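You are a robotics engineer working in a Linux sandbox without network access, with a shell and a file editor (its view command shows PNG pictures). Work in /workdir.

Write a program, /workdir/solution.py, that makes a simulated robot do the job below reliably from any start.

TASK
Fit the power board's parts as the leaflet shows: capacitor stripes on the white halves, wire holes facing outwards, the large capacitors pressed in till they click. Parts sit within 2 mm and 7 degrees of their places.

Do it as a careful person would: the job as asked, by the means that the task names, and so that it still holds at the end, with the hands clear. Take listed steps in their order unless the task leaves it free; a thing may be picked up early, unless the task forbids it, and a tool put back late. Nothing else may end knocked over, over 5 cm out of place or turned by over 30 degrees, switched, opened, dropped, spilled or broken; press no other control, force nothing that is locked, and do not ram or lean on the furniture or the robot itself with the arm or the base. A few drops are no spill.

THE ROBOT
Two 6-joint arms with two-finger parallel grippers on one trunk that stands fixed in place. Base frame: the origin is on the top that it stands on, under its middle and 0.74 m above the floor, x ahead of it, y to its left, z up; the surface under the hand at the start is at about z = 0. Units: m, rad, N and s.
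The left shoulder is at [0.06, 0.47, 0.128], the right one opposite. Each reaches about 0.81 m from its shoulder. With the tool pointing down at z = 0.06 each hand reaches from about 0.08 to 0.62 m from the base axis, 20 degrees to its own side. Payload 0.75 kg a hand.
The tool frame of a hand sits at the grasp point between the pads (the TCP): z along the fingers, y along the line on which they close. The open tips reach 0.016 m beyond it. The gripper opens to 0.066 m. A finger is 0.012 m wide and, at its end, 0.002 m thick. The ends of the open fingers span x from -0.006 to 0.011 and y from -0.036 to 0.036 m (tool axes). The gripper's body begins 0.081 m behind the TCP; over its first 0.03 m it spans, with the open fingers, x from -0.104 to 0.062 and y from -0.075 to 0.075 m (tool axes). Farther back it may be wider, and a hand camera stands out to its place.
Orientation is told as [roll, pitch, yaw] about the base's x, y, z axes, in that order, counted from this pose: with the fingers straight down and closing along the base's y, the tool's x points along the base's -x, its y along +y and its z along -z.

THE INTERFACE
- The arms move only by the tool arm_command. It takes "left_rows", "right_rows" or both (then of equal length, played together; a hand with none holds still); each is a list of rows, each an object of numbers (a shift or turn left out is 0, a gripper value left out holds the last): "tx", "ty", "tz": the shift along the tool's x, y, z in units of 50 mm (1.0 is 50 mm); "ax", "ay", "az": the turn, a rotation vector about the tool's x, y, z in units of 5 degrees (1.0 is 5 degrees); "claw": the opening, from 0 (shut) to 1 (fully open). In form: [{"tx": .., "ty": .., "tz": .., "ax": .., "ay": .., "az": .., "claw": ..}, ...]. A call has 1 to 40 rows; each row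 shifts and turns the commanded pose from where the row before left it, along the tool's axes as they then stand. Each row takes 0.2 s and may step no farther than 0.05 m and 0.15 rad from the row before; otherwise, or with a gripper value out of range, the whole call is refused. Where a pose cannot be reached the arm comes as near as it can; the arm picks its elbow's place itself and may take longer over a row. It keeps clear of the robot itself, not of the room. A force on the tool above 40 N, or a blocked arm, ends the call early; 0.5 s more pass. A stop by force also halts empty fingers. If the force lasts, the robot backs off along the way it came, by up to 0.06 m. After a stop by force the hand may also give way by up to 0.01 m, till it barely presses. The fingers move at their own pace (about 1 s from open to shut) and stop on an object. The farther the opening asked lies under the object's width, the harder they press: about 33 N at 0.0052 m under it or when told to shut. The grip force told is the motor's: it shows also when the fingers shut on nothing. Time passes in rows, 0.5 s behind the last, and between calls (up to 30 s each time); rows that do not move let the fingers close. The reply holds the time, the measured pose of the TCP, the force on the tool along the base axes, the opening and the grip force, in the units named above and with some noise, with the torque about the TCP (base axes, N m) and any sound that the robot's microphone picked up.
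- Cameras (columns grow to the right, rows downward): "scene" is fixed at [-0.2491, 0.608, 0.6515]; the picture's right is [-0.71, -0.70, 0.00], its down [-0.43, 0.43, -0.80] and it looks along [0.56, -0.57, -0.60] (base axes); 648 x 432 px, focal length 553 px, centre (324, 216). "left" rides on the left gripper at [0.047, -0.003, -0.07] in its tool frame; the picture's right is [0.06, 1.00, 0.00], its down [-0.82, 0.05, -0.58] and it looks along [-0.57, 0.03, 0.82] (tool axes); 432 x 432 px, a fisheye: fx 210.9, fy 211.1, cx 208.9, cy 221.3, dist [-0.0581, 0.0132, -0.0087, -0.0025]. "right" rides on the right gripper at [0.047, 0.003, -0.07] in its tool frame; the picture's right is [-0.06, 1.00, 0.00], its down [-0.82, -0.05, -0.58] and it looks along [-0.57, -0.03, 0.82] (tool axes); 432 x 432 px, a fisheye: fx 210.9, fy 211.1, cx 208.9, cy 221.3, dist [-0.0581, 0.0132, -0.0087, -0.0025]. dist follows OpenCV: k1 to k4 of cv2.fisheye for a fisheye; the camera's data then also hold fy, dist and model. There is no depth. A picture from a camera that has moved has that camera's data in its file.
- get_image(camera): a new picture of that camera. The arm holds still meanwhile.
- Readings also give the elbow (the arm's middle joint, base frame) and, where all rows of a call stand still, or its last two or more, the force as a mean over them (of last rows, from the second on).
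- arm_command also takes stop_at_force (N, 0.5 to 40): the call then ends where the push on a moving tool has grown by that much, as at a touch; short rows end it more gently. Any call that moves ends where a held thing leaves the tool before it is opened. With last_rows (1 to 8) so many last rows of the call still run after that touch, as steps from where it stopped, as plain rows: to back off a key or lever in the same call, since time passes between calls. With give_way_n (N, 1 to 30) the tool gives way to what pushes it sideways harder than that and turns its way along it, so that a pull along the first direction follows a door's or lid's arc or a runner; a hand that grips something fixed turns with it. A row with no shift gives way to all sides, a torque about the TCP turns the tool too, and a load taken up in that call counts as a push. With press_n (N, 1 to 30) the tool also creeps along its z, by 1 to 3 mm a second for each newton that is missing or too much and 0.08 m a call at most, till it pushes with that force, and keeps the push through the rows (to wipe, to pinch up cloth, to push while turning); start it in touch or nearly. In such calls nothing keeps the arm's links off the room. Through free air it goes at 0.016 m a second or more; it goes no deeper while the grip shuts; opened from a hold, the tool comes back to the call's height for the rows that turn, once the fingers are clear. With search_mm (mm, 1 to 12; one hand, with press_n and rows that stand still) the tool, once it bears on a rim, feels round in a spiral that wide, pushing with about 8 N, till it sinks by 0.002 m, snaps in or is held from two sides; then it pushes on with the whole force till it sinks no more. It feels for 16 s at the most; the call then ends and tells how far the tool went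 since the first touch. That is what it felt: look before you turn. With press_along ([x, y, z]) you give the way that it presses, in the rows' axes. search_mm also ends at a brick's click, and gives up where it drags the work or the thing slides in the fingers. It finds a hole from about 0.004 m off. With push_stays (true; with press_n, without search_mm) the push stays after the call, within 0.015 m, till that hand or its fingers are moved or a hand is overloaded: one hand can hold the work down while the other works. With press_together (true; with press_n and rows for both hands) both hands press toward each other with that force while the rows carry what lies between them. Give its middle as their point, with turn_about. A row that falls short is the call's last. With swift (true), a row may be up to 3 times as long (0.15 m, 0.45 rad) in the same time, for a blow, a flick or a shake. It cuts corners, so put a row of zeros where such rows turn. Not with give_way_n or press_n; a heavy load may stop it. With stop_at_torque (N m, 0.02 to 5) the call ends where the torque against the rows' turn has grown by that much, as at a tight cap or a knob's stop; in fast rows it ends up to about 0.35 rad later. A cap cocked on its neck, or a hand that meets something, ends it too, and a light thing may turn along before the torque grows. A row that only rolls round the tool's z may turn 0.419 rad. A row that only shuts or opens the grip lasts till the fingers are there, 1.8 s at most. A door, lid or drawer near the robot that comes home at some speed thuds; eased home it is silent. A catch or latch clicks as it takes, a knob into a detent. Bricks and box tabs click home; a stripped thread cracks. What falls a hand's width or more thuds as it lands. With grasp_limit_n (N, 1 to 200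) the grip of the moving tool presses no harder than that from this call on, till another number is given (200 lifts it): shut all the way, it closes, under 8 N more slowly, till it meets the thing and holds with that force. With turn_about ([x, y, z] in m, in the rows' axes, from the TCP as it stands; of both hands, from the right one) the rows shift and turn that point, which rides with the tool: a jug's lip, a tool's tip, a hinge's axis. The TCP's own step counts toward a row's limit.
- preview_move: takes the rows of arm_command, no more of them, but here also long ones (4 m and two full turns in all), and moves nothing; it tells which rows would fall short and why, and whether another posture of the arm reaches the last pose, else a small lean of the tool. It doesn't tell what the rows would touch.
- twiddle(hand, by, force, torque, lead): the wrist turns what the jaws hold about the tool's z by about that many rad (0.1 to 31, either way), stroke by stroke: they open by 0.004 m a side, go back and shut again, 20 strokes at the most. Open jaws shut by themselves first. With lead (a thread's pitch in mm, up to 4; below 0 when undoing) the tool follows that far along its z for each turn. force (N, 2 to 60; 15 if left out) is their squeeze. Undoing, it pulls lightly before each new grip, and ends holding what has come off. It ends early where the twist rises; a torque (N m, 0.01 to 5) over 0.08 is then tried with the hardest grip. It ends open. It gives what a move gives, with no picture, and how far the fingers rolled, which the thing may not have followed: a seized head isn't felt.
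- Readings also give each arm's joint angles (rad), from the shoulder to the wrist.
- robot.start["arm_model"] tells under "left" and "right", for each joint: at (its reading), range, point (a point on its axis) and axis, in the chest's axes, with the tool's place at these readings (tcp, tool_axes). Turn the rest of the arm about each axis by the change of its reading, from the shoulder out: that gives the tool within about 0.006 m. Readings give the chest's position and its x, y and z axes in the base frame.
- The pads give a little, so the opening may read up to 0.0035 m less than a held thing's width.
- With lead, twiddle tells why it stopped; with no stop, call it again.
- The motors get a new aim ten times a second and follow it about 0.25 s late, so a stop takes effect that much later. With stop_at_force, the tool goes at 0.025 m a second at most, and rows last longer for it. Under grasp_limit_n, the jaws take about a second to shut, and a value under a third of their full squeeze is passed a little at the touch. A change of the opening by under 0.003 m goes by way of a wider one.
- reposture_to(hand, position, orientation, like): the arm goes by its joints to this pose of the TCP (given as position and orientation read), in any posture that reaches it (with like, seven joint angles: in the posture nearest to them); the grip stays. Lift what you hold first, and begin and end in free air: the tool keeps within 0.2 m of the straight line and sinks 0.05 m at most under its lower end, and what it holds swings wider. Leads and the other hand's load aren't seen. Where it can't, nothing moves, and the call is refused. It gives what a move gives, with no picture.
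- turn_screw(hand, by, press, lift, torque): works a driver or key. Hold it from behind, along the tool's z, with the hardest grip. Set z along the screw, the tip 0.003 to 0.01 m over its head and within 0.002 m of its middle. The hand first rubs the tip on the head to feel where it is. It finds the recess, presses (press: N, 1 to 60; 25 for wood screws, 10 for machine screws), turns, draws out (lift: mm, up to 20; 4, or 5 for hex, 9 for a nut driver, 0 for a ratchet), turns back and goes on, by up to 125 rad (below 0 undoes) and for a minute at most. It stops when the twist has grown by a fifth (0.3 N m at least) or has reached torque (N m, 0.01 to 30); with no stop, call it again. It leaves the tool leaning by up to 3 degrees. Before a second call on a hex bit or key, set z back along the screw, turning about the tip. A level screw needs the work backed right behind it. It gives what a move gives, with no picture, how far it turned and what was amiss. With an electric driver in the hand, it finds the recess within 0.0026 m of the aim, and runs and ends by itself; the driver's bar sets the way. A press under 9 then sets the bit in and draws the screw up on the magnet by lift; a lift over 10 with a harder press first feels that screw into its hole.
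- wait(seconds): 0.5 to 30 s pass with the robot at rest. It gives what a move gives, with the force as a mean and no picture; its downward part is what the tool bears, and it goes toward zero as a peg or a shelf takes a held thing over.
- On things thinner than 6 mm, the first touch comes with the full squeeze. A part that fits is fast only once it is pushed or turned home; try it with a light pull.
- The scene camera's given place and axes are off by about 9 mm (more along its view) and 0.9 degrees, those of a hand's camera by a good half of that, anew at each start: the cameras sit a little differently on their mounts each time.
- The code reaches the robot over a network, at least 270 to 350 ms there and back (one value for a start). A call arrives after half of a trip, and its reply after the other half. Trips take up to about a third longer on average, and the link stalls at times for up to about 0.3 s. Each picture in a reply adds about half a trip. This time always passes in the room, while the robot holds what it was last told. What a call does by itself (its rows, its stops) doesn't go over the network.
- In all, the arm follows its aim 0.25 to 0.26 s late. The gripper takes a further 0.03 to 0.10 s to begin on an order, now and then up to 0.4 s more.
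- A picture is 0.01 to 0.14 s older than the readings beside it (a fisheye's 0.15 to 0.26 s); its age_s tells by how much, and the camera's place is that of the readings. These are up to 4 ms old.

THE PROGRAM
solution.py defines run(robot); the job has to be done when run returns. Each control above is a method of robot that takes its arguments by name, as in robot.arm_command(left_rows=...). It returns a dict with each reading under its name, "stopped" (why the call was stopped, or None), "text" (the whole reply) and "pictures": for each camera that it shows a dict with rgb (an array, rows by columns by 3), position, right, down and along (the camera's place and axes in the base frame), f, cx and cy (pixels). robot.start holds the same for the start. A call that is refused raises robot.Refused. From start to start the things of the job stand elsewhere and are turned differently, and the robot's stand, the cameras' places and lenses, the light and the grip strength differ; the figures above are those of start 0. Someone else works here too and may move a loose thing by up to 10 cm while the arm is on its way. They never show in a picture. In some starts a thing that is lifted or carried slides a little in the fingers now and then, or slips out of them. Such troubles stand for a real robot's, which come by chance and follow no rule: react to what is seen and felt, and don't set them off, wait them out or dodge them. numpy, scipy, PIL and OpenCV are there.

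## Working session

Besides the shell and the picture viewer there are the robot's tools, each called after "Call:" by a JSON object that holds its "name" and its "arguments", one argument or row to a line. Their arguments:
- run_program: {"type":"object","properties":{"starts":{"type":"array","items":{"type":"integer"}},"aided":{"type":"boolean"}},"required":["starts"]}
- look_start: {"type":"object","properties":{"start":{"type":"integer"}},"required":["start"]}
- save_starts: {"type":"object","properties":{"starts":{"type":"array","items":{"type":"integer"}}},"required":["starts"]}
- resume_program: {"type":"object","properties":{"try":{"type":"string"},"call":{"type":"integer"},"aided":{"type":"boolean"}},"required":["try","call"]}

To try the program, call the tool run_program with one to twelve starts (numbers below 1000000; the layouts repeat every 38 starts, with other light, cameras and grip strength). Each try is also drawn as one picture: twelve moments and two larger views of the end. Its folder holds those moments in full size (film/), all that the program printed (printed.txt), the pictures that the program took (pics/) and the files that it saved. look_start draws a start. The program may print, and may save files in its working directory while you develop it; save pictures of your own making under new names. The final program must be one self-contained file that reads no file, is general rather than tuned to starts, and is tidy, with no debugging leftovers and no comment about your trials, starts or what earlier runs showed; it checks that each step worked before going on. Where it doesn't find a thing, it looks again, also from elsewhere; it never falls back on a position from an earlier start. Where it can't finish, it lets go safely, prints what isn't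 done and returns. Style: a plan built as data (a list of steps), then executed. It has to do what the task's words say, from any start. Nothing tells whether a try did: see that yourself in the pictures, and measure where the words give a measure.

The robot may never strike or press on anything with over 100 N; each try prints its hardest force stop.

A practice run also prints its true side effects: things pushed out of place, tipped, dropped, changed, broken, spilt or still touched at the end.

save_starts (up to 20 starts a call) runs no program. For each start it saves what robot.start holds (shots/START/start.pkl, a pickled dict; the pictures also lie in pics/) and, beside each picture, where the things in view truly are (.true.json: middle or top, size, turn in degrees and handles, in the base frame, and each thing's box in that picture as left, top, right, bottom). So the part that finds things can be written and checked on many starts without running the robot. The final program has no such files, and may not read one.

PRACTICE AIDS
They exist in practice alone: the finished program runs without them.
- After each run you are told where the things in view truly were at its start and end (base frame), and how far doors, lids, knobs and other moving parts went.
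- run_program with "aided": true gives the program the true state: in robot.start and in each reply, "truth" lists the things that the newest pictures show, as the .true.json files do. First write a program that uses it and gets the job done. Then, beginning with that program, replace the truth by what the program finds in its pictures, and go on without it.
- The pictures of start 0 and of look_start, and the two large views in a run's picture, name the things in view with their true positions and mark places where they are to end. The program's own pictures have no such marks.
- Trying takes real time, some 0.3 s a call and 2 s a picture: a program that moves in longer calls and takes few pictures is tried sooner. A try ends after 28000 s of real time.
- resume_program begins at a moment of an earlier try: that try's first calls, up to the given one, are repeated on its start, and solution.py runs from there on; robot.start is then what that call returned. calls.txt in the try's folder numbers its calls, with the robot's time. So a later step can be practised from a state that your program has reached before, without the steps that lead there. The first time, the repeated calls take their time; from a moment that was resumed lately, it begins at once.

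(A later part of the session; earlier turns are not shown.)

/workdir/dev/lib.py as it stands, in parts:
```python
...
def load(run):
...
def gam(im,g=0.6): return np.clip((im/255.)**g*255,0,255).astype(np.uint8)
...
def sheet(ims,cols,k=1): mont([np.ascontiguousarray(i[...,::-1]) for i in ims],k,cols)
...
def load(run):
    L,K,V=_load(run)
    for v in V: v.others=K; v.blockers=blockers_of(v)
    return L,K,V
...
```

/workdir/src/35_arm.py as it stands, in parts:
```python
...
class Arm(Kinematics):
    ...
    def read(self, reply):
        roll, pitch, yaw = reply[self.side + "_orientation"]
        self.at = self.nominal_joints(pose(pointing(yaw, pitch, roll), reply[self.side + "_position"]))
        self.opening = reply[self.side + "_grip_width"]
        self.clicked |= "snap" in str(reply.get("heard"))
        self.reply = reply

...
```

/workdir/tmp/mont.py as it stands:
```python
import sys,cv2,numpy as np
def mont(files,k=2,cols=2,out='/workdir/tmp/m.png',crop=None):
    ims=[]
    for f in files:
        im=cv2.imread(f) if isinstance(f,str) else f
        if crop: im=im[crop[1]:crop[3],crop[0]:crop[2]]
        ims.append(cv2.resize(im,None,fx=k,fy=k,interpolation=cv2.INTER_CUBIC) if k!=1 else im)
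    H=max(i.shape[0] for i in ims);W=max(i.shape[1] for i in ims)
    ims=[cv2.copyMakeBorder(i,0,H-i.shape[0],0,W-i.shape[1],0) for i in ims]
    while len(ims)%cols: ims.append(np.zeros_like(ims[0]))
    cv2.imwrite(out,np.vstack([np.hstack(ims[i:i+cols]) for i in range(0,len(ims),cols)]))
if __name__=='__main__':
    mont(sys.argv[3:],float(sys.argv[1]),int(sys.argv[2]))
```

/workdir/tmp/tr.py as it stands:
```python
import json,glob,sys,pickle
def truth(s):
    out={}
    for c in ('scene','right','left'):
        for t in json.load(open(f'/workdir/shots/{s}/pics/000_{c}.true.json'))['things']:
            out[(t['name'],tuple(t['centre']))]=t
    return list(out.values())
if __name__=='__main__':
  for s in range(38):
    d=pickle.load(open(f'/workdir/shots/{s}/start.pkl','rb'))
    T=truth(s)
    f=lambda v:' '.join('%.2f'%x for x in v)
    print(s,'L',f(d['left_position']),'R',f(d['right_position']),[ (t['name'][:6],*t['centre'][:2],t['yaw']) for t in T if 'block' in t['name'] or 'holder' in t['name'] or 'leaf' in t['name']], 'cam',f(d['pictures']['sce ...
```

```bash
cd /workdir; cat dev/hooks.py; cat dev/k1.py; cat dev/lib.py; cat dev/j3.py; cat dev/mk.sh
```

```text
import time, traceback, functools
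_T = open('trace.txt', 'w'); _S = dict(r=None, fits=None, depth=0)
def clock(): r = _S['r']; return r.last.get('clock', 0) if r else 0
def T(*a): print('%4.0f %s' % (clock(), ' ' * _S['depth']), *a, file=_T, flush=True)
def sounds(rep): return [l for l in rep['text'].split('\n') if not l.startswith(('left', 'right', 'chest', 'clock', 'stopped in'))]
def keep(what, obj):
    r = _S['r']; r.extra.setdefault('kept', []).append((what, len(r.log), obj))
def pack(fits):
    return dict(kind=fits.kind.name, R=fits.R, centre=fits.centre, strayed=fits.strayed, firmness=fits.firmness, score=fits.score, share=fits.share, glimpses=[g.args for g in fits.glimpses])
def hook(cls, name):
    def deco(f):
        old = cls.__dict__[name]; static = isinstance(old, staticmethod); old = old.__func__ if static else old
        def new(*a, **k): return f(old, *a, **k)
        setattr(cls, name, staticmethod(new) if static else new)
    return deco
def nest(old, *a, **k):
    _S['depth'] += 1
    try: return old(*a, **k)
    finally: _S['depth'] -= 1
@hook(Glimpse, '__init__')
def _(old, self, view, centre, radius, slide, frame=np.eye(4), swayed=False, blockers=Solids(), lenience=1):
    old(self, view, centre, radius, slide, frame, swayed, blockers, lenience); B = view.blockers + blockers
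    self.args = (getattr(view, 'call', None), view.pose, (B.corners.astype(np.float32), B.normals.astype(np.float32)), centre, radius, slide, frame, swayed, lenience)
@hook(Arm, 'look')
def _(old, self):
    v = old(self); v.call = len(self.robot.log); self.robot.log[-1]['pose'] = v.pose; return v
@hook(Arm, 'read')
def _(old, self, reply):
    old(self, reply)
    if reply.get('heard'): T('HEARD', reply['heard'])
    if reply.get('stopped'): T('STOPPED', self.side, reply['stopped'])
@hook(Fits, 'rank')
def _(old, self, *a): _S['fits'] = self; return old(self, *a)
def true_of(name, near):
    for e in _S['r'].log[::-1]:
        if e['kind'] == 'pic':
            ts = [t for t in e['rep'].get('truth', []) if t['name'] == name]
            return min(ts, key=lambda t: np.linalg.norm(np.array(t['centre']) - near), default=None)
def desc(h): G = h.grasp.pose; return '%s(%.0f,%.0f,h%.0f)' % (h.arm.side[0], np.arccos(np.clip(-G[2, 2], -1, 1)) / DEG, np.arctan2(G[1, 1], G[0, 1]) / DEG % 180, moved(G, PAD)[2] / MM)
def tw(M, n=1): e = to_twist(M); return '%s %s' % ((e[:3] / DEG).round(n), (e[3:] / MM).round(1))
def change(kind, before, after): return '%s %s' % ((rotvec(after[:3, :3] @ before[:3, :3].T) / DEG).round(), ((moved(after, kind.middle) - moved(before, kind.middle)) / MM).round(1))
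def pdesc(p): return '%s %s t%.0f foot %.1f' % (p.kind.name, (p.centre / MM).round(), np.arccos(np.clip(p.pose[2, 2], -1, 1)) / DEG, p.foot / MM)
@hook(Bench, 'calibrate')
def _(old, self):
    nest(old, self); T('calibrated', len(self.calibration.sightings), tw(self.board), 'cpu %.0f' % time.process_time())
    _S['r'].extra.update(errors={a.side: a.errors for a in self.arms}, board=self.board)
@hook(Bench, 'survey')
def _(old, self): nest(old, self); T('surveyed', len(self.parts), 'blocks', len(self.blocks.corners), 'cpu %.0f' % time.process_time()); keep('scene', dict(parts=[(p.kind.name, p.pose, p.odds) for p in self.parts], fixtures=self.fixtures.corners))
@hook(Bench, 'search')
def _(old, self, name, point): T('SEARCH', name, point); nest(old, self, name, point)
@hook(Bench, 'examine')
def _(old, self, part):
    found = nest(old, self, part); keep('examine', pack(_S['fits']))
    t = found and true_of(found.kind.name, found.centre)
    T('examined', part.kind.name, '%.2f' % part.certainty, '->', found and '%s %.2f' % (pdesc(found), found.certainty), t and 'true %s t%s' % ((np.array(t['centre']) / MM).round(), t['tilt'])); return found
@hook(Bench, 'find_board')
def _(old, self): b = self.board; T('FIND BOARD'); nest(old, self); T('board moved', tw(inverse(b) @ self.board))
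@hook(BoardPattern, 'refine')
def _(old, self, view, board, blockers):
    new, q = old(self, view, board, blockers); T('board q %.2f' % q, (to_twist(inverse(board) @ new)[2:5] / [DEG, MM, MM]).round(2)); return new, q
@hook(Route, 'find')
def _(old, self): t = time.process_time(); ch = old(self); T('route', *map(desc, ch), '%.1f' % ch[-1].cost if ch else '', 'cpu %.1f' % (time.process_time() - t)); return ch
@hook(Hands, 'spot')
def _(old, self, arm, part):
    before = self.where(part)
    try: return old(self, arm, part)
    finally: f = _S['fits']; keep('spot', pack(f)); T('spot %.2f' % f.share[0], change(part.kind, before, f.pose()))
@hook(Hands, 'close_on')
def _(old, self, hold, part, grasp): old(self, hold, part, grasp); T('closed', desc(hold), 'width %.1f/%.1f' % (part.width / MM, hold.grasp.width / MM))
@hook(Hands, 'slide')
def _(old, self, part, view): s = old(self, part, view); keep('slide', pack(_S['fits'])); T('slide %.1f share %.2f' % (s / MM, _S['fits'].share[0])); return s
@hook(Hands, 'inspect')
def _(old, self, part):
    before = part.pose; _S['fits'] = None
    try: old(self, part)
    finally:
        f = _S['fits']
        if f:
            keep('held', pack(f)); rival = [s for s, R in zip(f.score, f.R) if np.sum(R * f.R[0]) < 2.7]
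            T('held %.2f' % f.share[0], '%.0f' % f.score[0], 'rival %.0f' % rival[0] if rival else '', change(part.kind, before, f.pose()), 'sway', (f.strayed[0, 6:9] / MM).round(1))
for _name in ('put_down', 'shove'):
    @hook(Hands, _name)
    def _(old, self, part, name=_name): T(name.upper(), part.kind.name); nest(old, self, part)
@hook(Puller, 'rocking_hold')
def _(old, self, route, block):
    t = time.process_time(); h, s = old(self, route, block); w = route.rest[:3, :3] @ h.grasp.pose[:3, 1]
    T('rocking', desc(h), 'way %.0f' % (np.arctan2(w[1], w[0]) / DEG), [round(v / DEG) for v in s], 'cpu %.1f' % (time.process_time() - t)); return h, s
@hook(Puller, 'tip')
def _(old, part, grasp, frame, goal):
    a = part.holder; n = len(_S['r'].log)
    try: ok = None; ok = old(part, grasp, frame, goal); return ok
    finally:
        R = [e['rep'] for e in _S['r'].log[n:]]; now = inverse(frame) @ a.here() @ inverse(grasp.pose)
        T('tip %.0f' % (goal / DEG), ok, 'at %.0f z%.1f' % (np.arcsin(grasp.pose[:3, 1] @ now[:3, 2]) / DEG, now[2, 3] / MM), 'w', *['%.1f' % ((r[a.side + '_grip_width'] - part.width) / MM) for r in R], 'F', *['%.0f' % r[a.side + '_contact_force'][2] for r in R], 'M%.2f' % max(np.linalg.norm(r[a.side + '_wrist_torque']) for r in R))
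@hook(Puller, 'steadying')
def _(old, self, hold, block, frame, angle):
    t = time.process_time(); Ms = old(self, hold, block, frame, angle)
    T('support %.0f' % (brink(block, frame, hold.grasp, angle)[1] / MM), *['steady %s t%.0f' % (((M @ FINGERTIPS)[:3, 3] / MM).round(), tilt_of(M) / DEG) for M in Ms[:1]], 'cpu %.1f' % (time.process_time() - t)); return Ms
@hook(Hands, 'touch')
def _(old, self, arm, tool, depth): old(self, arm, tool, depth); T('touch', ((arm.here() @ FINGERTIPS)[:3, 3] / MM).round(1), 'F', arm.reply[arm.side + '_contact_force'])
@hook(Job, 'make_room')
def _(old, self, part): T('MAKE ROOM', pdesc(part)); keep('cramped', dict(parts=[(p.kind.name, p.pose, p.odds, p.fitted) for p in self.parts], board=self.board)); nest(old, self, part)
_agreement = agreement
def agreement(a, b): _S['agree'] = _agreement(a, b); return _S['agree']
@hook(Puller, 'comes_free')
def _(old, self, part):
    a = part.holder; o = a.opening; tool = a.here(); free = old(self, part); f = []
    for e in [e for e in _S['r'].log if e['kind'] == 'pic'][-2:]:
        near = (tool @ part.pose)[:3, 3]; ts = [t for t in e['rep'].get('truth', []) if 'block' in t['name']]
        t = min(ts, key=lambda t: np.linalg.norm(np.array(t['centre']) - near), default=None); f.append(t and (round(t['centre'][2] / MM), t['tilt']))
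    keep('free', dict(call=len(_S['r'].log), tool=tool, pose=part.pose, kind=part.kind.name))
    T('free', free, '%.2f' % _S['agree'], 'block', f, 'opening %.1f %.1f' % (o / MM, a.opening / MM)); return free
@hook(Fitter, 'peck')
def _(old, self, part, aim):
    p = old(self, part, aim); a = part.holder; e = inverse(self._goal()) @ a.here() @ part.pose @ PIN_TIPS
    T('peck', 'aim', (moved(inverse(self._goal()), aim[:3, 3])[:2] / MM).round(1), 'hover', _S['hover'], 'end', tw(e), 'F%.0f' % a.reply[a.side + '_contact_force'][2]); return p
@hook(Arm, 'sink')
def _(old, self, tip, height):
    if _S.get('goal'): _S['hover'] = tw(inverse(_S['goal']()) @ self.here() @ tip)
    old(self, tip, height)
@hook(Fitter, 'insert')
def _(old, self, part, place, goal):
    local = inverse(self.board) @ goal; self._goal = _S['goal'] = lambda: self.board @ local; _S['part'] = part
    T('insert', 'tilt %.0f' % (tilt_of(goal @ inverse(part.pose)) / DEG)); nest(old, self, part, place, goal)
@hook(Arm, 'bear')
def _(old, self, force, tip=np.eye(4)):
    old(self, force, tip)
    if force and _S.get('goal'): T('bear', force, tw(inverse(_S['goal']()) @ self.here() @ tip), 'F%.0f' % self.reply[self.side + '_contact_force'][2])
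def board_truth(job, place):
    b = true_of('power board holder', job.board[:3, 3])
    t = true_of(place.name, place.poses(job.board)[0][:3, 3])
    if not (b and t): return ''
    yaw = rotvec(job.board[:3, :3])[2]; d = rz(-yaw) @ (np.array(t['centre']) - b['centre']) / MM - [place.x, place.y, 0]
    return 'true %s z%+.1f yaw %.0f tilt %s' % (d[:2].round(1), t['centre'][2] / MM - 22 - (KINDS[place.name].size[2] / MM - 6) / 2, (t['yaw'] - yaw / DEG - place.degrees + 45) % 90 - 45, t['tilt'])
@hook(Fitter, 'seating')
def _(old, self, place, views):
    s = old(self, place, views); f = _S['fits']; keep('seat', pack(f))
    T('seat', place.name, len(views), '%.2f' % f.share[0], s is not None and tw(s), board_truth(self, place)); return s
@hook(Fitter, 'press_home')
def _(old, self, place, seen): T('PRESS HOME'); nest(old, self, place, seen)
@hook(Job, 'attempt')
def _(old, self, step):
    if not (step.title.startswith('make sure') and step.arguments[0].done): T('==', step.title, 'cpu %.0f' % time.process_time())
    action = step.action
    def traced(*a):
        try: action(*a)
        except (Trouble, self.robot.Refused) as e: T('TROUBLE', e, [f.name for f in traceback.extract_tb(e.__traceback__) if f.name not in ('new', '_', 'nest', 'traced')][-4:]); raise
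        except Exception: T('CRASH', traceback.format_exc()); raise
    return old(self, Step(step.title, traced, step.arguments, step.tries, step.vital))
@hook(Job, 'recover')
def _(old, self):
    try: nest(old, self)
    except (Trouble, self.robot.Refused) as e: T('TROUBLE IN RECOVERY', e); raise
_job_run = run
def run(robot):
    r = _S['r'] = Recorder(robot)
    try: main(r)
    finally: r.dump(); T('end cpu %.0f' % time.process_time())
from lib import *
run,what=sys.argv[1:3]; times=[float(t) for t in sys.argv[3:]]
L,K,V,items=kept(run); ims=[]
for t in times:
    w,c,kind,make=min((it for it in items if it[0]==what),key=lambda it:abs(it[1]-t)); f=make(); print(w,c,kind,f.share[:2],f.score[:3],f.centre[0]/MM); explain(f)
    row=[fit(overlay(f,n),300) for n in range(len(f.glimpses))]; ims+=row
sheet(ims,len(row) if len(row)>1 else 4)
import glob as _g, os as _o
_o.environ.setdefault('OPENBLAS_NUM_THREADS','1')
for _f in sorted(_g.glob('/workdir/src/*.py')): exec(compile(open(_f).read(),_f,'exec'))
import sys,glob,json,pickle
sys.path.insert(0,'/workdir/tmp')
from mont import mont
from tr import truth
np.set_printoptions(precision=3,suppress=True,linewidth=200)
def save(name,im,k=1):
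    if k!=1: im=cv2.resize(im,None,fx=k,fy=k,interpolation=cv2.INTER_CUBIC)
    cv2.imwrite('/workdir/tmp/'+name+'.png',np.ascontiguousarray(im[...,::-1] if im.ndim==3 else im))
def load_old(run):
    L=pickle.load(open(f'/workdir/runs/{run}/log.pkl','rb')); out=[]; last=L['start']
    K={h:Kinematics(h,L['start']) for h in SIDE}
    for e in L['log']:
        if e['kind']=='pic':
            v=View(e['rep']['pictures'][e['cam']]); v.read=last; v.tag=e.get('tag'); v.truth=e['rep'].get('truth'); out.append(v); v.name=e['cam']
            if e['cam'] in K:
                v.arm=K[e['cam']]; v.joints=v.arm.nominal_joints(v.told@inverse(v.arm.told_mount)); v.opening=last[e['cam']+'_grip_width']
        else: last=e['rep']
    return L,K,out
def load(run):
    L=pickle.load(open(f'/workdir/runs/{run}/log.pkl','rb')); out=[]; last=L['start']
    K={h:Kinematics(h,L['start']) for h in SIDE}
    files=sorted((f for f in glob.glob(f'/workdir/runs/{run}/pics/*.png') if not f.split('/')[-1].startswith('000_')),key=lambda f:int(f.split('/')[-1].split('_')[0]))
    for h in K:
        if 'errors' in L['extra']: K[h].set_errors(L['extra']['errors'][h])
    for i,e in enumerate(L['log']):
        if e['kind']=='pic':
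            p=e['rep']['pictures'][e['cam']]
            if p['rgb'] is None:
                f=files[len(out)]; assert e['cam'] in f; p={**p,'rgb':cv2.imread(f)[...,::-1]}
            v=View(p,K[e['cam']].grey if e['cam'] in K else None); v.read=last; v.tag=e.get('tag'); v.truth=e['rep'].get('truth'); out.append(v); v.name=e['cam']; v.call=i+1; v.hands=e.get('hands')
            if e['cam'] in K:
                v.arm=K[e['cam']]; v.joints=v.arm.nominal_joints(v.told@inverse(v.arm.told_mount)); v.opening=last[e['cam']+'_grip_width']; v.pose=v.arm.camera(v.joints)
        else: last=e['rep']
    return L,K,out
def gam(im,g=0.6): return np.clip((im/255.)**g*255,0,255).astype(np.uint8)
def crop(v,c,half=0.035,n=300,camera=None):
    M=v.pose if camera is None else camera
    c=np.array(c,float); z=unit(c-M[:3,3]); x=unit(M[:3,0]-z*(z@M[:3,0])); y=np.cross(z,x)
    a,b=np.meshgrid(*[np.linspace(-half,half,n)]*2)
    uv=v.pixels(c+a[...,None]*x+b[...,None]*y,M).astype(np.float32)
    return cv2.remap(v.rgb,uv[...,0],uv[...,1],cv2.INTER_CUBIC)
def sheet(ims,cols,k=1): mont([np.ascontiguousarray(i[...,::-1]) for i in ims],k,cols)
def blockers_of(v):
    return fingers(round(v.opening,3)).at(v.arm.tool(v.joints)) if v.arm is not None else Solids()
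def overlay(fits,n,i=0,k=3,plain=False):
    g=fits.glimpses[n]
    im=cv2.resize(gam(g.rgb),None,fx=k,fy=k,interpolation=cv2.INTER_CUBIC)
    if plain: return im
    import copy; f=copy.copy(fits); f.keep([i])
    _,R,eyes=f.stance(n); P,D,Ln,sorts,seen=f.kind.model.outline(eyes)
    X=(P-eyes[:,None])@R.transpose(0,2,1); uv,free=g.project(X)
    for p,s,t in zip(uv[0],(seen&free)[0],sorts[0]):
        if s: cv2.circle(im,tuple(int(x) for x in ((p+0.5)*k-0.5)*16),int(6*k),[(0,255,0),(255,0,0),(255,255,0),(0,255,255)][t],-1,cv2.LINE_AA,4)
    return im
def close_sets(runs=(7,11,21,22,23,25,4,36)):
    for run in runs:
        L,K,V=load(f'016_start{run}'); T={}
        for v in V:
            for t in v.truth or []: T[(t['name'],tuple(t['centre']))]=t
        for t in L['start']['truth']: T[(t['name'],tuple(t['centre']))]=t
        for tag in dict.fromkeys(v.tag for v in V if isinstance(v.tag,tuple)):
            yield run,T[tag],[v for v in V if v.tag==tag],[v for v in V if v.tag in('survey','cal')]
def explain(f,i=0):
    import copy; f=copy.copy(f); f.keep([i]); s='prior %.0f'%-(f.firmness*f.strayed**2).sum()
    for n,g in enumerate(f.glimpses):
        h,_,uv,nr,lk,l,sort=g.edge_points(*f.stance(n)); _,d,w=g.pair(uv,nr,lk); fo=w*np.exp(-d**2)
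        h,uv,c,a=g.surface_points(*f.stance(n)); x,y=np.rint(uv).astype(int).T
        s+=' |'+''.join(' %s %.0f/%.0f'%('FCMP'[j],(fo*l)[sort==j].sum(),l[sort==j].sum()) for j in range(4))+' col %.0f/%.0f'%((a*g.matches[c,y,x]).sum(),(a*TELLING[c]).sum())
    print('%.0f'%f.score[0],s,(f.strayed[0,9:]/MM).round(1))
def blockers_of(v):
    if v.arm is None: return Solids()
    B=(fingers(round(v.opening,3))+PALM[[0,2,3]]).at(v.arm.tool(v.joints))
    for h,(M,o,q) in (v.hands or {}).items():
        if h!=v.name: B=B+together(v.others[h].bodies(q,hand(round(o,3))))
    return B+POST+together(k.base for k in v.others.values())+v.arm.bodies(v.joints,Solids())[1]
_load=load
def load(run):
    L,K,V=_load(run)
    for v in V: v.others=K; v.blockers=blockers_of(v)
    return L,K,V
def kept(run):
    L,K,V=load(run); by={v.call:v for v in V}; out=[]
    for what,call,p in L['extra'].get('kept',[]):
        if not isinstance(p,dict) or 'glimpses' not in p: continue
        def make(p=p):
            G=[]
            for c,P,B,centre,radius,slide,frame,swayed,*more in p['glimpses']:
                v=by[c]; v.pose=P; v.blockers=Solids(*(b.astype(float) for b in B)); v.clear=None; G.append(Glimpse(v,centre,radius,slide,frame,swayed,Solids(),*more)); G[-1].view=v
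            f=Fits(KINDS[p['kind']],G,p['R'],p['centre'],[1]*6); f.strayed,f.firmness,f.score,f.share=p['strayed'],p['firmness'],p['score'],p['share']; return f
        out.append((what,by[p['glimpses'][0][0]].read['clock'],p['kind'],make))
    return L,K,V,out
def fit(im,n=260): return cv2.resize(im,(n,n),interpolation=cv2.INTER_AREA)

class _Late(Exception): pass
@hook(Job, 'advance')
def _(old, self, place):
    if clock() > 3600: raise _Late()
    return old(self, place)
def main(r):
    try: _job_run(r)
    except _Late: print('LATE')
#!/bin/bash
cd /workdir/dev; cat ../src/*.py rec.py hooks.py "$@" > ../solution.py; python -c "import ast;ast.parse(open('/workdir/solution.py').read())"; date
```

```bash
cd /workdir/runs; grep -n "terminal" 029_start1/trace.txt | head -40; echo; awk '/== fit the screw terminal/{f=1} /== fit the choke/{f=0} f' 029_start1/trace.txt | cut -c1-170 | head -70
```

```text
88:1045  == fit the screw terminal at (-80, -52) mm of the board cpu 194
89:1055  examined screw terminal 0.38 -> screw terminal [212. 447.   4.] t90 foot -1.5 0.67 true [214. 451.   6.] t90
91:1055  SHOVE screw terminal
92:1076  examined screw terminal 0.67 -> screw terminal [226. 477.   5.] t90 foot -0.8 0.71 true [228. 481.   6.] t90
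108:1190  seat screw terminal 2 -0.16 False true [ -0.9 -44.1] z-21.4 yaw -10 tilt 90
109:1201  seat screw terminal 4 -0.18 False true [ -0.9 -44.1] z-21.4 yaw -10 tilt 90
110:1201  TROUBLE the screw terminal at (-80, -52) mm of the board does not sit well ['fit', 'advance', 'confirm']
114:1222  examined screw terminal 0.48 -> screw terminal [172. 183.   5.] t90 foot -0.5 0.60 true [171. 182.   6.] t90
130:1333  seat screw terminal 2 0.54 [ 0.7 -0.2 -0.9] [-0.2 -0.3 -0.5] true [ 2.1 -0.1] z+0.6 yaw -1 tilt 0
131:1333  == fit the screw terminal at (-38, -52) mm of the board cpu 218
132:1341  examined screw terminal 0.71 -> screw terminal [222. 107.  31.] t1 foot 16.6 0.43 true [223. 108.  28.] t0
144:1417  seat screw terminal 2 0.46 [ 1.6 -0.4 -0.5] [-0.1 -0.3  0.7] true [ 2.2 -0.1] z+0.6 yaw 0 tilt 0
340:2634  seat screw terminal 4 -0.17 False true [44. -0.] z+0.6 yaw 0 tilt 0
341:2634  seat screw terminal 4 0.50 [ 1.2 -0.5 -0.2] [-0.1  0.   0.4] true [ 2. -0.] z+0.6 yaw 0 tilt 0
352:2634  == make sure of the screw terminal at (-80, -52) mm of the board cpu 308
353:2645  seat screw terminal 2 -0.13 False true [44. -0.] z+0.6 yaw 0 tilt 0
354:2656  seat screw terminal 4 -0.27 False true [44. -0.] z+0.6 yaw 0 tilt 0
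355:2656  TROUBLE the screw terminal at (-80, -52) mm of the board does not sit well ['fit', 'advance', 'confirm']
359:2685  examined screw terminal 0.60 -> None None
360:2685  SEARCH screw terminal [0.222 0.107 0.03 ]
361:2710  examined screw terminal 0.43 -> screw terminal [181. 110.   5.] t89 foot -0.5 0.54 true [179. 111.   6.] t90
377:2820  seat screw terminal 2 0.52 [-0.7 -0.3 -0.8] [-0.3 -0.2  0.9] true [ 2.2 -0.3] z+0.6 yaw -1 tilt 0

1045  == fit the screw terminal at (-80, -52) mm of the board cpu 194
1055  examined screw terminal 0.38 -> screw terminal [212. 447.   4.] t90 foot -1.5 0.67 true [214. 451.   6.] t90
1055  route  cpu 0.2
1055  SHOVE screw terminal
1076  examined screw terminal 0.67 -> screw terminal [226. 477.   5.] t90 foot -0.8 0.71 true [228. 481.   6.] t90
1076  route l(90,0,h5) r(15,90,h12) 4.5 cpu 0.2
1085  spot 0.55 [-1.  1.  0.] [-0.5  0.3 -1.5]
1092  closed l(90,0,h5) width 22.2/22.8
1094  route l(90,179,h5) r(15,90,h12) 3.7 cpu 0.1
1098  slide 0.7 share 0.66
1106  spot 0.35 [ 2. -2. -2.] [ 3.8 -3.2  2. ]
1114  closed r(15,90,h12) width 11.7/11.6
1117  route r(16,90,h11) 0.0 cpu 0.0
1144  held 0.65 1532 rival 1458 [-1. -2. -0.] [-3.4  0.5  2.7] sway [ 0.1 -0.3  0.8]
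1144  route r(13,90,h13) 0.0 cpu 0.0
1144  insert tilt 13
1161   board q 0.88 [ 0.03 -0.05 -0.42]
1161   slide 0.3 share 0.60
1172   peck aim [0. 0.] hover [-0.4 -0.5  0.4] [ 1.2 -0.9  0.9] end [-0.5 -0.7  0.2] [-0.  -1.2 -5.1] F6
1174   bear 7 [-0.6 -1.1  0.2] [-0.1 -1.   0.9] F13
1190  seat screw terminal 2 -0.16 False true [ -0.9 -44.1] z-21.4 yaw -10 tilt 90
1201  seat screw terminal 4 -0.18 False true [ -0.9 -44.1] z-21.4 yaw -10 tilt 90
1201  TROUBLE the screw terminal at (-80, -52) mm of the board does not sit well ['fit', 'advance', 'confirm']
1205  FIND BOARD
1208   board q 0.91 [-0.07 -0.19 -0.31]
1208  board moved [ 0.   0.  -0.1] [-0.2 -0.3  0. ]
1222  examined screw terminal 0.48 -> screw terminal [172. 183.   5.] t90 foot -0.5 0.60 true [171. 182.   6.] t90
1222  route l(90,0,h5) r(15,90,h12) 4.5 cpu 0.2
1230  spot 0.52 [-0. -2.  1.] [ 0.3 -0.6  0. ]
1236  closed l(90,0,h5) width 21.8/22.8
1237  route l(90,180,h5) r(15,90,h12) 3.8 cpu 0.1
1248  slide 0.0 share 0.67
1256  spot 0.40 [ 2. -2. -0.] [ 2.4 -2.5  1. ]
1262  closed r(15,90,h12) width 11.3/11.6
1264  route r(15,90,h12) 0.0 cpu 0.0
1292  held 0.62 1441 rival 1359 [-0. -1. -0.] [-2.2  0.4  0.8] sway [ 0.1 -0.   0.8]
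1292  route r(13,89,h12) 0.0 cpu 0.0
1292  insert tilt 13
1309   board q 0.87 [ 0.06  0.22 -0.02]
1309   slide 0.0 share 0.61
1315   peck aim [0. 0.] hover [-0.2 -0.4  0.1] [-0.3 -0.2  2. ] end [-0.3 -0.7 -0.1] [ 0.2 -0.8 -5. ] F6
1317   bear 7 [-0.3 -0.7 -0.1] [ 0.1 -0.8  0.9] F14
1333  seat screw terminal 2 0.54 [ 0.7 -0.2 -0.9] [-0.2 -0.3 -0.5] true [ 2.1 -0.1] z+0.6 yaw -1 tilt 0
1333  == fit the screw terminal at (-38, -52) mm of the board cpu 218
1341  examined screw terminal 0.71 -> screw terminal [222. 107.  31.] t1 foot 16.6 0.43 true [223. 108.  28.] t0
1341  route l(0,90,h12) 0.5 cpu 1.0
1352  spot 0.32 [ 4. -0. -1.] [0.5 1.4 1.5]
1357  closed l(0,90,h12) width 11.3/11.6
1359  route l(0,90,h11) 0.0 cpu 0.0
1384  held 0.68 1569 rival 1490 [-0. -4.  0.] [-1.4 -0.1  1.2] sway [-0.1  1.5  0.6]
1384  route l(4,90,h12) 0.0 cpu 0.0
1384  insert tilt 4
1395   board q 0.84 [-0.12  0.26  0.34]
1395   slide 0.0 share 0.54
1400   peck aim [0. 0.] hover [ 0.2 -0.1  0.1] [0.5 0.2 2.8] end [-0.1  0.6 -0. ] [-0.8 -0.8 -5. ] F3
1402   bear 7 [ 0.   0.6 -0. ] [-0.7 -0.7  1. ] F15
1417  seat screw terminal 2 0.46 [ 1.6 -0.4 -0.5] [-0.1 -0.3  0.7] true [ 2.2 -0.1] z+0.6 yaw 0 tilt 0
```

```bash
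cd /workdir/runs; for s in 27 29; do awk '/== fit the heat sink/{f=1} /== fit the large/{f=0} f' 029_start$s/trace.txt | cut -c1-170 | head -60; echo ------; done
```

```text
1371  == fit the heat sink at (72, 42) mm of the board cpu 151
1381  examined heat sink 0.40 -> heat sink [ 127. -271.    6.] t91 foot -1.2 0.62 true [ 127. -275.    7.] t90
1381  route r(105,0,h4) l(15,90,h23) 4.5 cpu 0.7
1392  spot 0.57 [ 1. -0.  0.] [-0.3 -0.3  0.2]
1398  closed r(105,0,h4) width 34.1/34.8
1400  route r(105,180,h5) l(15,90,h23) 3.9 cpu 0.3
1403  slide 1.7 share 0.55
1410  spot 0.32 [2. 1. 0.] [0.4 1.9 2.6]
1416  closed l(15,90,h23) width 12.5/12.6
1419  route l(15,90,h23) 0.0 cpu 0.0
1460  held 0.58 2600  [ 0. -1.  0.] [ 1.3  0.5 -0.7] sway [-0.2  0.2  0.8]
1460  route l(15,90,h22) 0.0 cpu 0.0
1460  insert tilt 15
1479   board q 0.79 [ 0.08  0.41 -0.02]
1479   slide 0.2 share 0.56
1488   peck aim [0. 0.] hover [ 0.   0.6 -0.3] [-0.4 -0.3 -2.4] end [0.1 0.8 0.1] [-0.7 -0.2 -5.2] F1
1489   bear 7 [ 0.1  1.3 -0. ] [-0.8 -0.4  0.3] F10
1505  seat heat sink 2 -0.19 False true [ 1.9 74.4] z-30.8 yaw 4 tilt 90
1514  seat heat sink 4 -0.11 False true [ 43.3 124.1] z-30.8 yaw 4 tilt 90
1514  TROUBLE the heat sink at (72, 42) mm of the board does not sit well ['fit', 'advance', 'confirm']
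1517  FIND BOARD
1520   board q 0.75 [ 0.09 -0.2  -0.06]
1520  board moved [0.  0.  0.1] [-0.2 -0.1  0. ]
1535  examined heat sink 0.62 -> None None
1547  examined large capacitor 0.53 -> large capacitor [266. 427.  12.] t90 foot -0.7 0.64 true [275. 421.  13.] t90
1559  examined large capacitor 0.45 -> large capacitor [184. 404.  12.] t90 foot -0.8 0.62 true [194. 399.  13.] t90
1559  SEARCH heat sink [ 0.265 -0.144  0.05 ]
1613  examined heat sink 0.49 -> heat sink [ 386. -179.    6.] t91 foot -0.4 0.60 true [ 392. -184.    7.] t90
1613  route  cpu 0.2
1613  SHOVE heat sink
1644  examined heat sink 0.60 -> heat sink [ 361. -166.    5.] t90 foot -1.0 0.52 true [ 367. -170.    7.] t90
1644  route r(105,0,h4) l(15,90,h23) 4.3 cpu 0.5
1657  spot 0.56 [-1. -1. -1.] [-0.2 -0.4  0.2]
1663  closed r(105,0,h4) width 34.2/34.8
1665  route r(105,0,h4) l(15,90,h23) 3.5 cpu 0.3
1676  slide 0.5 share 0.59
1681  spot 0.42 [ 3.  3. -2.] [-2.5  1.  -0.8]
1688  closed l(15,90,h23) width 12.5/12.6
1691  route l(15,89,h23) 0.0 cpu 0.0
1721  held 0.61 2440 rival 2295 [  2. 176.   2.] [-1.4  0.   1.4] sway [-0.1  0.1  0.8]
1721  route l(161,91,h14) r(0,90,h14) 5.4 cpu 0.2
1731  slide 0.0 share 0.54
1740  spot 0.45 [-0.  1.  1.] [ 0.2 -1.  -0. ]
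1746  closed r(0,90,h14) width 12.4/12.6
1749  route r(0,90,h13) 0.0 cpu 0.0
1788  held 0.53 2484 rival 2286 [-0.  1. -1.] [ 0.5 -0.3  2.9] sway [1.1 0.5 0.4]
1788  route r(1,89,h16) 0.0 cpu 0.0
1788  insert tilt 1
1800   board q 0.76 [-0.04  0.03  0.12]
1800   slide 0.3 share 0.60
1804   peck aim [-0.  0.] hover [ 0.2  0.4 -0.3] [-0.8  0.6  4.1] end [-0.2 -0.4 -0.5] [ 0.1 -0.3 -4.9] F2
1806   bear 7 [-0.2 -0.4 -0.5] [-0.1 -0.3  0.6] F14
1816  seat heat sink 2 0.44 [ 0.1  0.  -0.3] [-0.1 -0.3 -0.5] true [ 2.4 -0.6] z+0.2 yaw -0 tilt 0
------
1425  == fit the heat sink at (72, 42) mm of the board cpu 150
1443  examined heat sink 0.48 -> heat sink [128.  53.   7.] t90 foot -0.1 0.67 true [137.  54.   7.] t90
1443  route r(90,0,h5) l(0,0,h23) 4.0 cpu 0.9
1458  spot 0.66 [-0. -1. -0.] [ 0.1  1.1 -0.9]
1465  closed r(90,0,h5) width 34.2/34.8
1467  route r(90,0,h4) l(0,0,h23) 3.3 cpu 0.3
1472  slide 0.8 share 0.62
1478  spot 0.38 [-1.  0.  1.] [-0.1  3.8  2.9]
1487  closed l(0,0,h23) width 34.2/34.8
1490  route l(1,0,h23) 0.0 cpu 0.0
1517  held 0.57 2825  [2. 2. 0.] [-2.6  0.3  4.5] sway [-0.1 -1.1  0.8]
1517  route l(2,1,h28) 0.0 cpu 0.0
1517  insert tilt 2
1534   board q 0.82 [ 0.01 -0.39  0.11]
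1534   slide 0.3 share 0.52
1546   peck aim [0. 0.] hover [-0.2  0.4 -0. ] [-0.2 -0.7 -0.8] end [ 0.1  0.6 -0.1] [ 0.2 -0.5 -4.1] F4
1547   bear 7 [-0.2  0.8 -0.1] [-0.1 -0.4  0.6] F13
1563  seat heat sink 2 -0.11 False true [ 3.5 73.7] z-30.8 yaw -0 tilt 90
1574  seat heat sink 4 -0.08 False true [ 3.5 73.7] z-30.8 yaw -0 tilt 90
1574  TROUBLE the heat sink at (72, 42) mm of the board does not sit well ['fit', 'advance', 'confirm']
1578  FIND BOARD
1582   board q 0.81 [-0.11  0.2  -0.44]
1582  board moved [ 0.   0.  -0.1] [ 0.2 -0.4  0. ]
1594  examined heat sink 0.67 -> None None
1604  examined large capacitor 0.51 -> large capacitor [386. 133.  12.] t90 foot -1.0 0.58 true [393. 134.  13.] t90
1619  examined large capacitor 0.42 -> large capacitor [282. 486.  12.] t90 foot -0.5 0.67 true [293. 487.  13.] t90
1619  SEARCH heat sink [ 0.312 -0.044  0.048]
1687  examined heat sink 0.53 -> heat sink [382. -44.   6.] t90 foot -0.6 0.62 true [391. -45.   7.] t90
1687  route r(90,0,h5) l(0,0,h23) 4.0 cpu 0.5
1697  spot 0.63 [-1. -2. -0.] [-0.3  0.2 -0.7]
1704  closed r(90,0,h5) width 34.2/34.8
1706  route r(90,180,h4) l(0,0,h23) 3.2 cpu 0.3
1712  slide 0.5 share 0.68
1717  spot 0.42 [ 1. -1. -0.] [-1.  -0.4  0.3]
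1727  closed l(0,0,h23) width 34.2/34.8
1730  route l(1,179,h23) 0.0 cpu 0.0
1757  held 0.56 2653 rival 2350 [1. 1. 0.] [-1.2  0.4  1. ] sway [-0.4 -0.2  0.2]
1757  route l(1,180,h24) 0.0 cpu 0.0
1757  insert tilt 1
1768   board q 0.84 [ 0.12 -0.22  0.23]
1768   slide 0.2 share 0.51
1780   peck aim [0. 0.] hover [-0.2  0.3 -0.1] [-0.3 -0.4  7.2] end [-0.7  1.1  0.1] [-0.  -0.2 -5.7] F9
1782   bear 7 [-0.7  1.3 -0.1] [0.6 0.2 0.3] F14
1785  TROUBLE the left arm does not reach far enough ['insert', 'release', 'let_go', 'move']
1803  seat heat sink 2 0.52 [-0.6  0.4 -0.1] [ 0.1  0.2 -0.1] true [ 2.2 -0.3] z+0.2 yaw -0 tilt 0
------
```

```bash
cd /workdir/dev; cat > m1.py <<'E'
from lib import *
ims=[]
for run,t0,t1,name in (('029_start27',1470,1516,'heat sink'),('029_start29',1530,1576,'heat sink'),('029_start1',1158,1203,'screw terminal')):
    L,K,V=load(run); print(run)
    row=[]
    for v in V:
        c=v.read['clock']
        if t0<=c<=t1:
            print(c,v.name,[(t['centre'],t['tilt'],t['yaw']) for t in v.truth if t['name']==name]); row.append(gam(v.rgb,0.8))
    ims+=(row+[row[0]*0]*5)[:4]
    for e in L['log']:
        if e['kind']!='pic' and t0+10<=e['rep'].get('clock',0)<=t0+28:
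            r=e['rep']; print('   ',e['kind'],'%.1f'%r['clock'],[ (r[s+'_position'],r[s+'_grip_width'],r[s+'_contact_force']) for s in ('left','right')][0 if run!='029_start1' else 1], r.get('heard'))
sheet(ims,4)
E
python m1.py
```

```text
029_start27
1478.8 left [([0.27, -0.143, 0.086], 0, -90.0)]
1500.0 right [([0.342, -0.143, 0.007], 90, -86.0)]
1504.9 right [([0.342, -0.143, 0.007], 90, -86.0)]
1508.4 right [([0.342, -0.143, 0.007], 90, -86.0)]
1513.9 right [([0.392, -0.184, 0.007], 90, -86.0)]
    arm_command 1481.5 ([0.2598, -0.1313, 0.0682], 0.0124, [-1.3, 3.2, 0.8]) None
    arm_command 1482.7 ([0.2605, -0.1294, 0.0657], 0.0124, [-2.5, 8.5, -0.7]) None
    arm_command 1484.0 ([0.2606, -0.1294, 0.0655], 0.0124, [-1.1, 2.6, -0.2]) None
    arm_command 1485.2 ([0.2605, -0.1304, 0.063], 0.0124, [1.0, -1.7, 0.3]) None
    arm_command 1486.4 ([0.2606, -0.1307, 0.061], 0.0124, [2.8, -9.4, 1.3]) None
    arm_command 1487.7 ([0.2605, -0.1306, 0.0582], 0.0124, [-3.6, 8.5, 0.8]) None
    arm_command 1489.2 ([0.2603, -0.1307, 0.0578], 0.0124, [-2.8, 5.0, 9.9]) None
    arm_command 1490.6 ([0.2614, -0.1332, 0.0664], 0.0124, [-3.1, 10.5, -1.6]) None
    arm_command 1491.8 ([0.2613, -0.1333, 0.0667], 0.0203, [-3.5, 10.3, -2.0]) None
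    arm_command 1493.5 ([0.2627, -0.1241, 0.1109], 0.0203, [2.5, -5.7, -1.9]) None
    arm_command 1497.3 ([0.2775, 0.3637, 0.2028], 0.0203, [2.7, -1.4, 1.4]) None
029_start29
1533.9 left [([0.316, -0.041, 0.09], 0, -90.0)]
1558.5 right [([0.391, -0.045, 0.007], 90, -90.0)]
1562.6 right [([0.391, -0.045, 0.007], 90, -90.0)]
1567.3 right [([0.391, -0.045, 0.007], 90, -90.0)]
1574.0 right [([0.391, -0.045, 0.007], 90, -90.0)]
    arm_command 1540.6 ([0.3133, -0.0538, 0.0666], 0.0342, [-5.1, 8.9, -1.2]) None
    arm_command 1541.9 ([0.3131, -0.0527, 0.0647], 0.0342, [0.4, -1.8, 0.3]) None
    arm_command 1543.2 ([0.3131, -0.0526, 0.0645], 0.0342, [0.4, -2.6, 1.7]) None
    arm_command 1544.5 ([0.3131, -0.0526, 0.0645], 0.0342, [1.3, -2.9, 1.5]) None
    arm_command 1545.7 ([0.3131, -0.0531, 0.0612], 0.0342, [1.7, -4.1, 4.1]) None
    arm_command 1547.2 ([0.3134, -0.0529, 0.0598], 0.0342, [0.8, -0.9, 13.2]) None
    arm_command 1548.7 ([0.3147, -0.0547, 0.067], 0.0342, [-5.2, 9.8, -1.0]) None
    arm_command 1549.9 ([0.3148, -0.0552, 0.0675], 0.0422, [-5.6, 10.4, -1.7]) None
    arm_command 1551.6 ([0.315, -0.057, 0.1079], 0.0422, [-2.2, 3.8, 0.2]) None
    arm_command 1555.4 ([0.2777, 0.3623, 0.2033], 0.0422, [2.2, -1.9, 1.9]) None
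029_start1
1161.2 right [([0.171, 0.182, 0.006], 90, 136.0), ([0.226, 0.108, 0.071], 0, -90.0)]
1185.1 left [([0.171, 0.182, 0.006], 90, 136.0), ([0.179, 0.111, 0.006], 90, -100.0)]
1189.9 left [([0.171, 0.182, 0.006], 90, 136.0), ([0.179, 0.111, 0.006], 90, -100.0)]
1193.8 left [([0.171, 0.182, 0.006], 90, 136.0), ([0.179, 0.111, 0.006], 90, -100.0)]
1200.6 left [([0.171, 0.182, 0.006], 90, 136.0), ([0.179, 0.111, 0.006], 90, -100.0)]
    arm_command 1168.7 ([0.2219, 0.1067, 0.0524], 0.0113, [-2.1, -6.5, 1.1]) None
    arm_command 1169.9 ([0.2219, 0.107, 0.0523], 0.0113, [-1.8, -6.6, 1.9]) None
    arm_command 1171.1 ([0.2219, 0.1071, 0.0523], 0.0113, [-2.0, -4.6, 1.0]) None
    arm_command 1172.4 ([0.2217, 0.1084, 0.0463], 0.0113, [-2.3, -2.6, 5.5]) None
    arm_command 1173.8 ([0.2218, 0.1086, 0.0463], 0.0113, [-0.8, -2.1, 12.9]) None
    arm_command 1175.4 ([0.2229, 0.11, 0.0528], 0.0113, [-1.5, -6.6, 0.1]) None
    arm_command 1176.7 ([0.2231, 0.1107, 0.053], 0.0195, [-0.3, 1.8, 1.1]) None
    arm_command 1178.1 ([0.2273, 0.1048, 0.0931], 0.0195, [1.5, 6.1, -2.9]) None
    arm_command 1182.0 ([0.2713, -0.365, 0.198], 0.0195, [3.6, 1.8, 1.1]) None
    arm_command 1185.1 ([0.2707, -0.3654, 0.1974], 0.0195, [3.8, 2.1, 1.0]) None
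```

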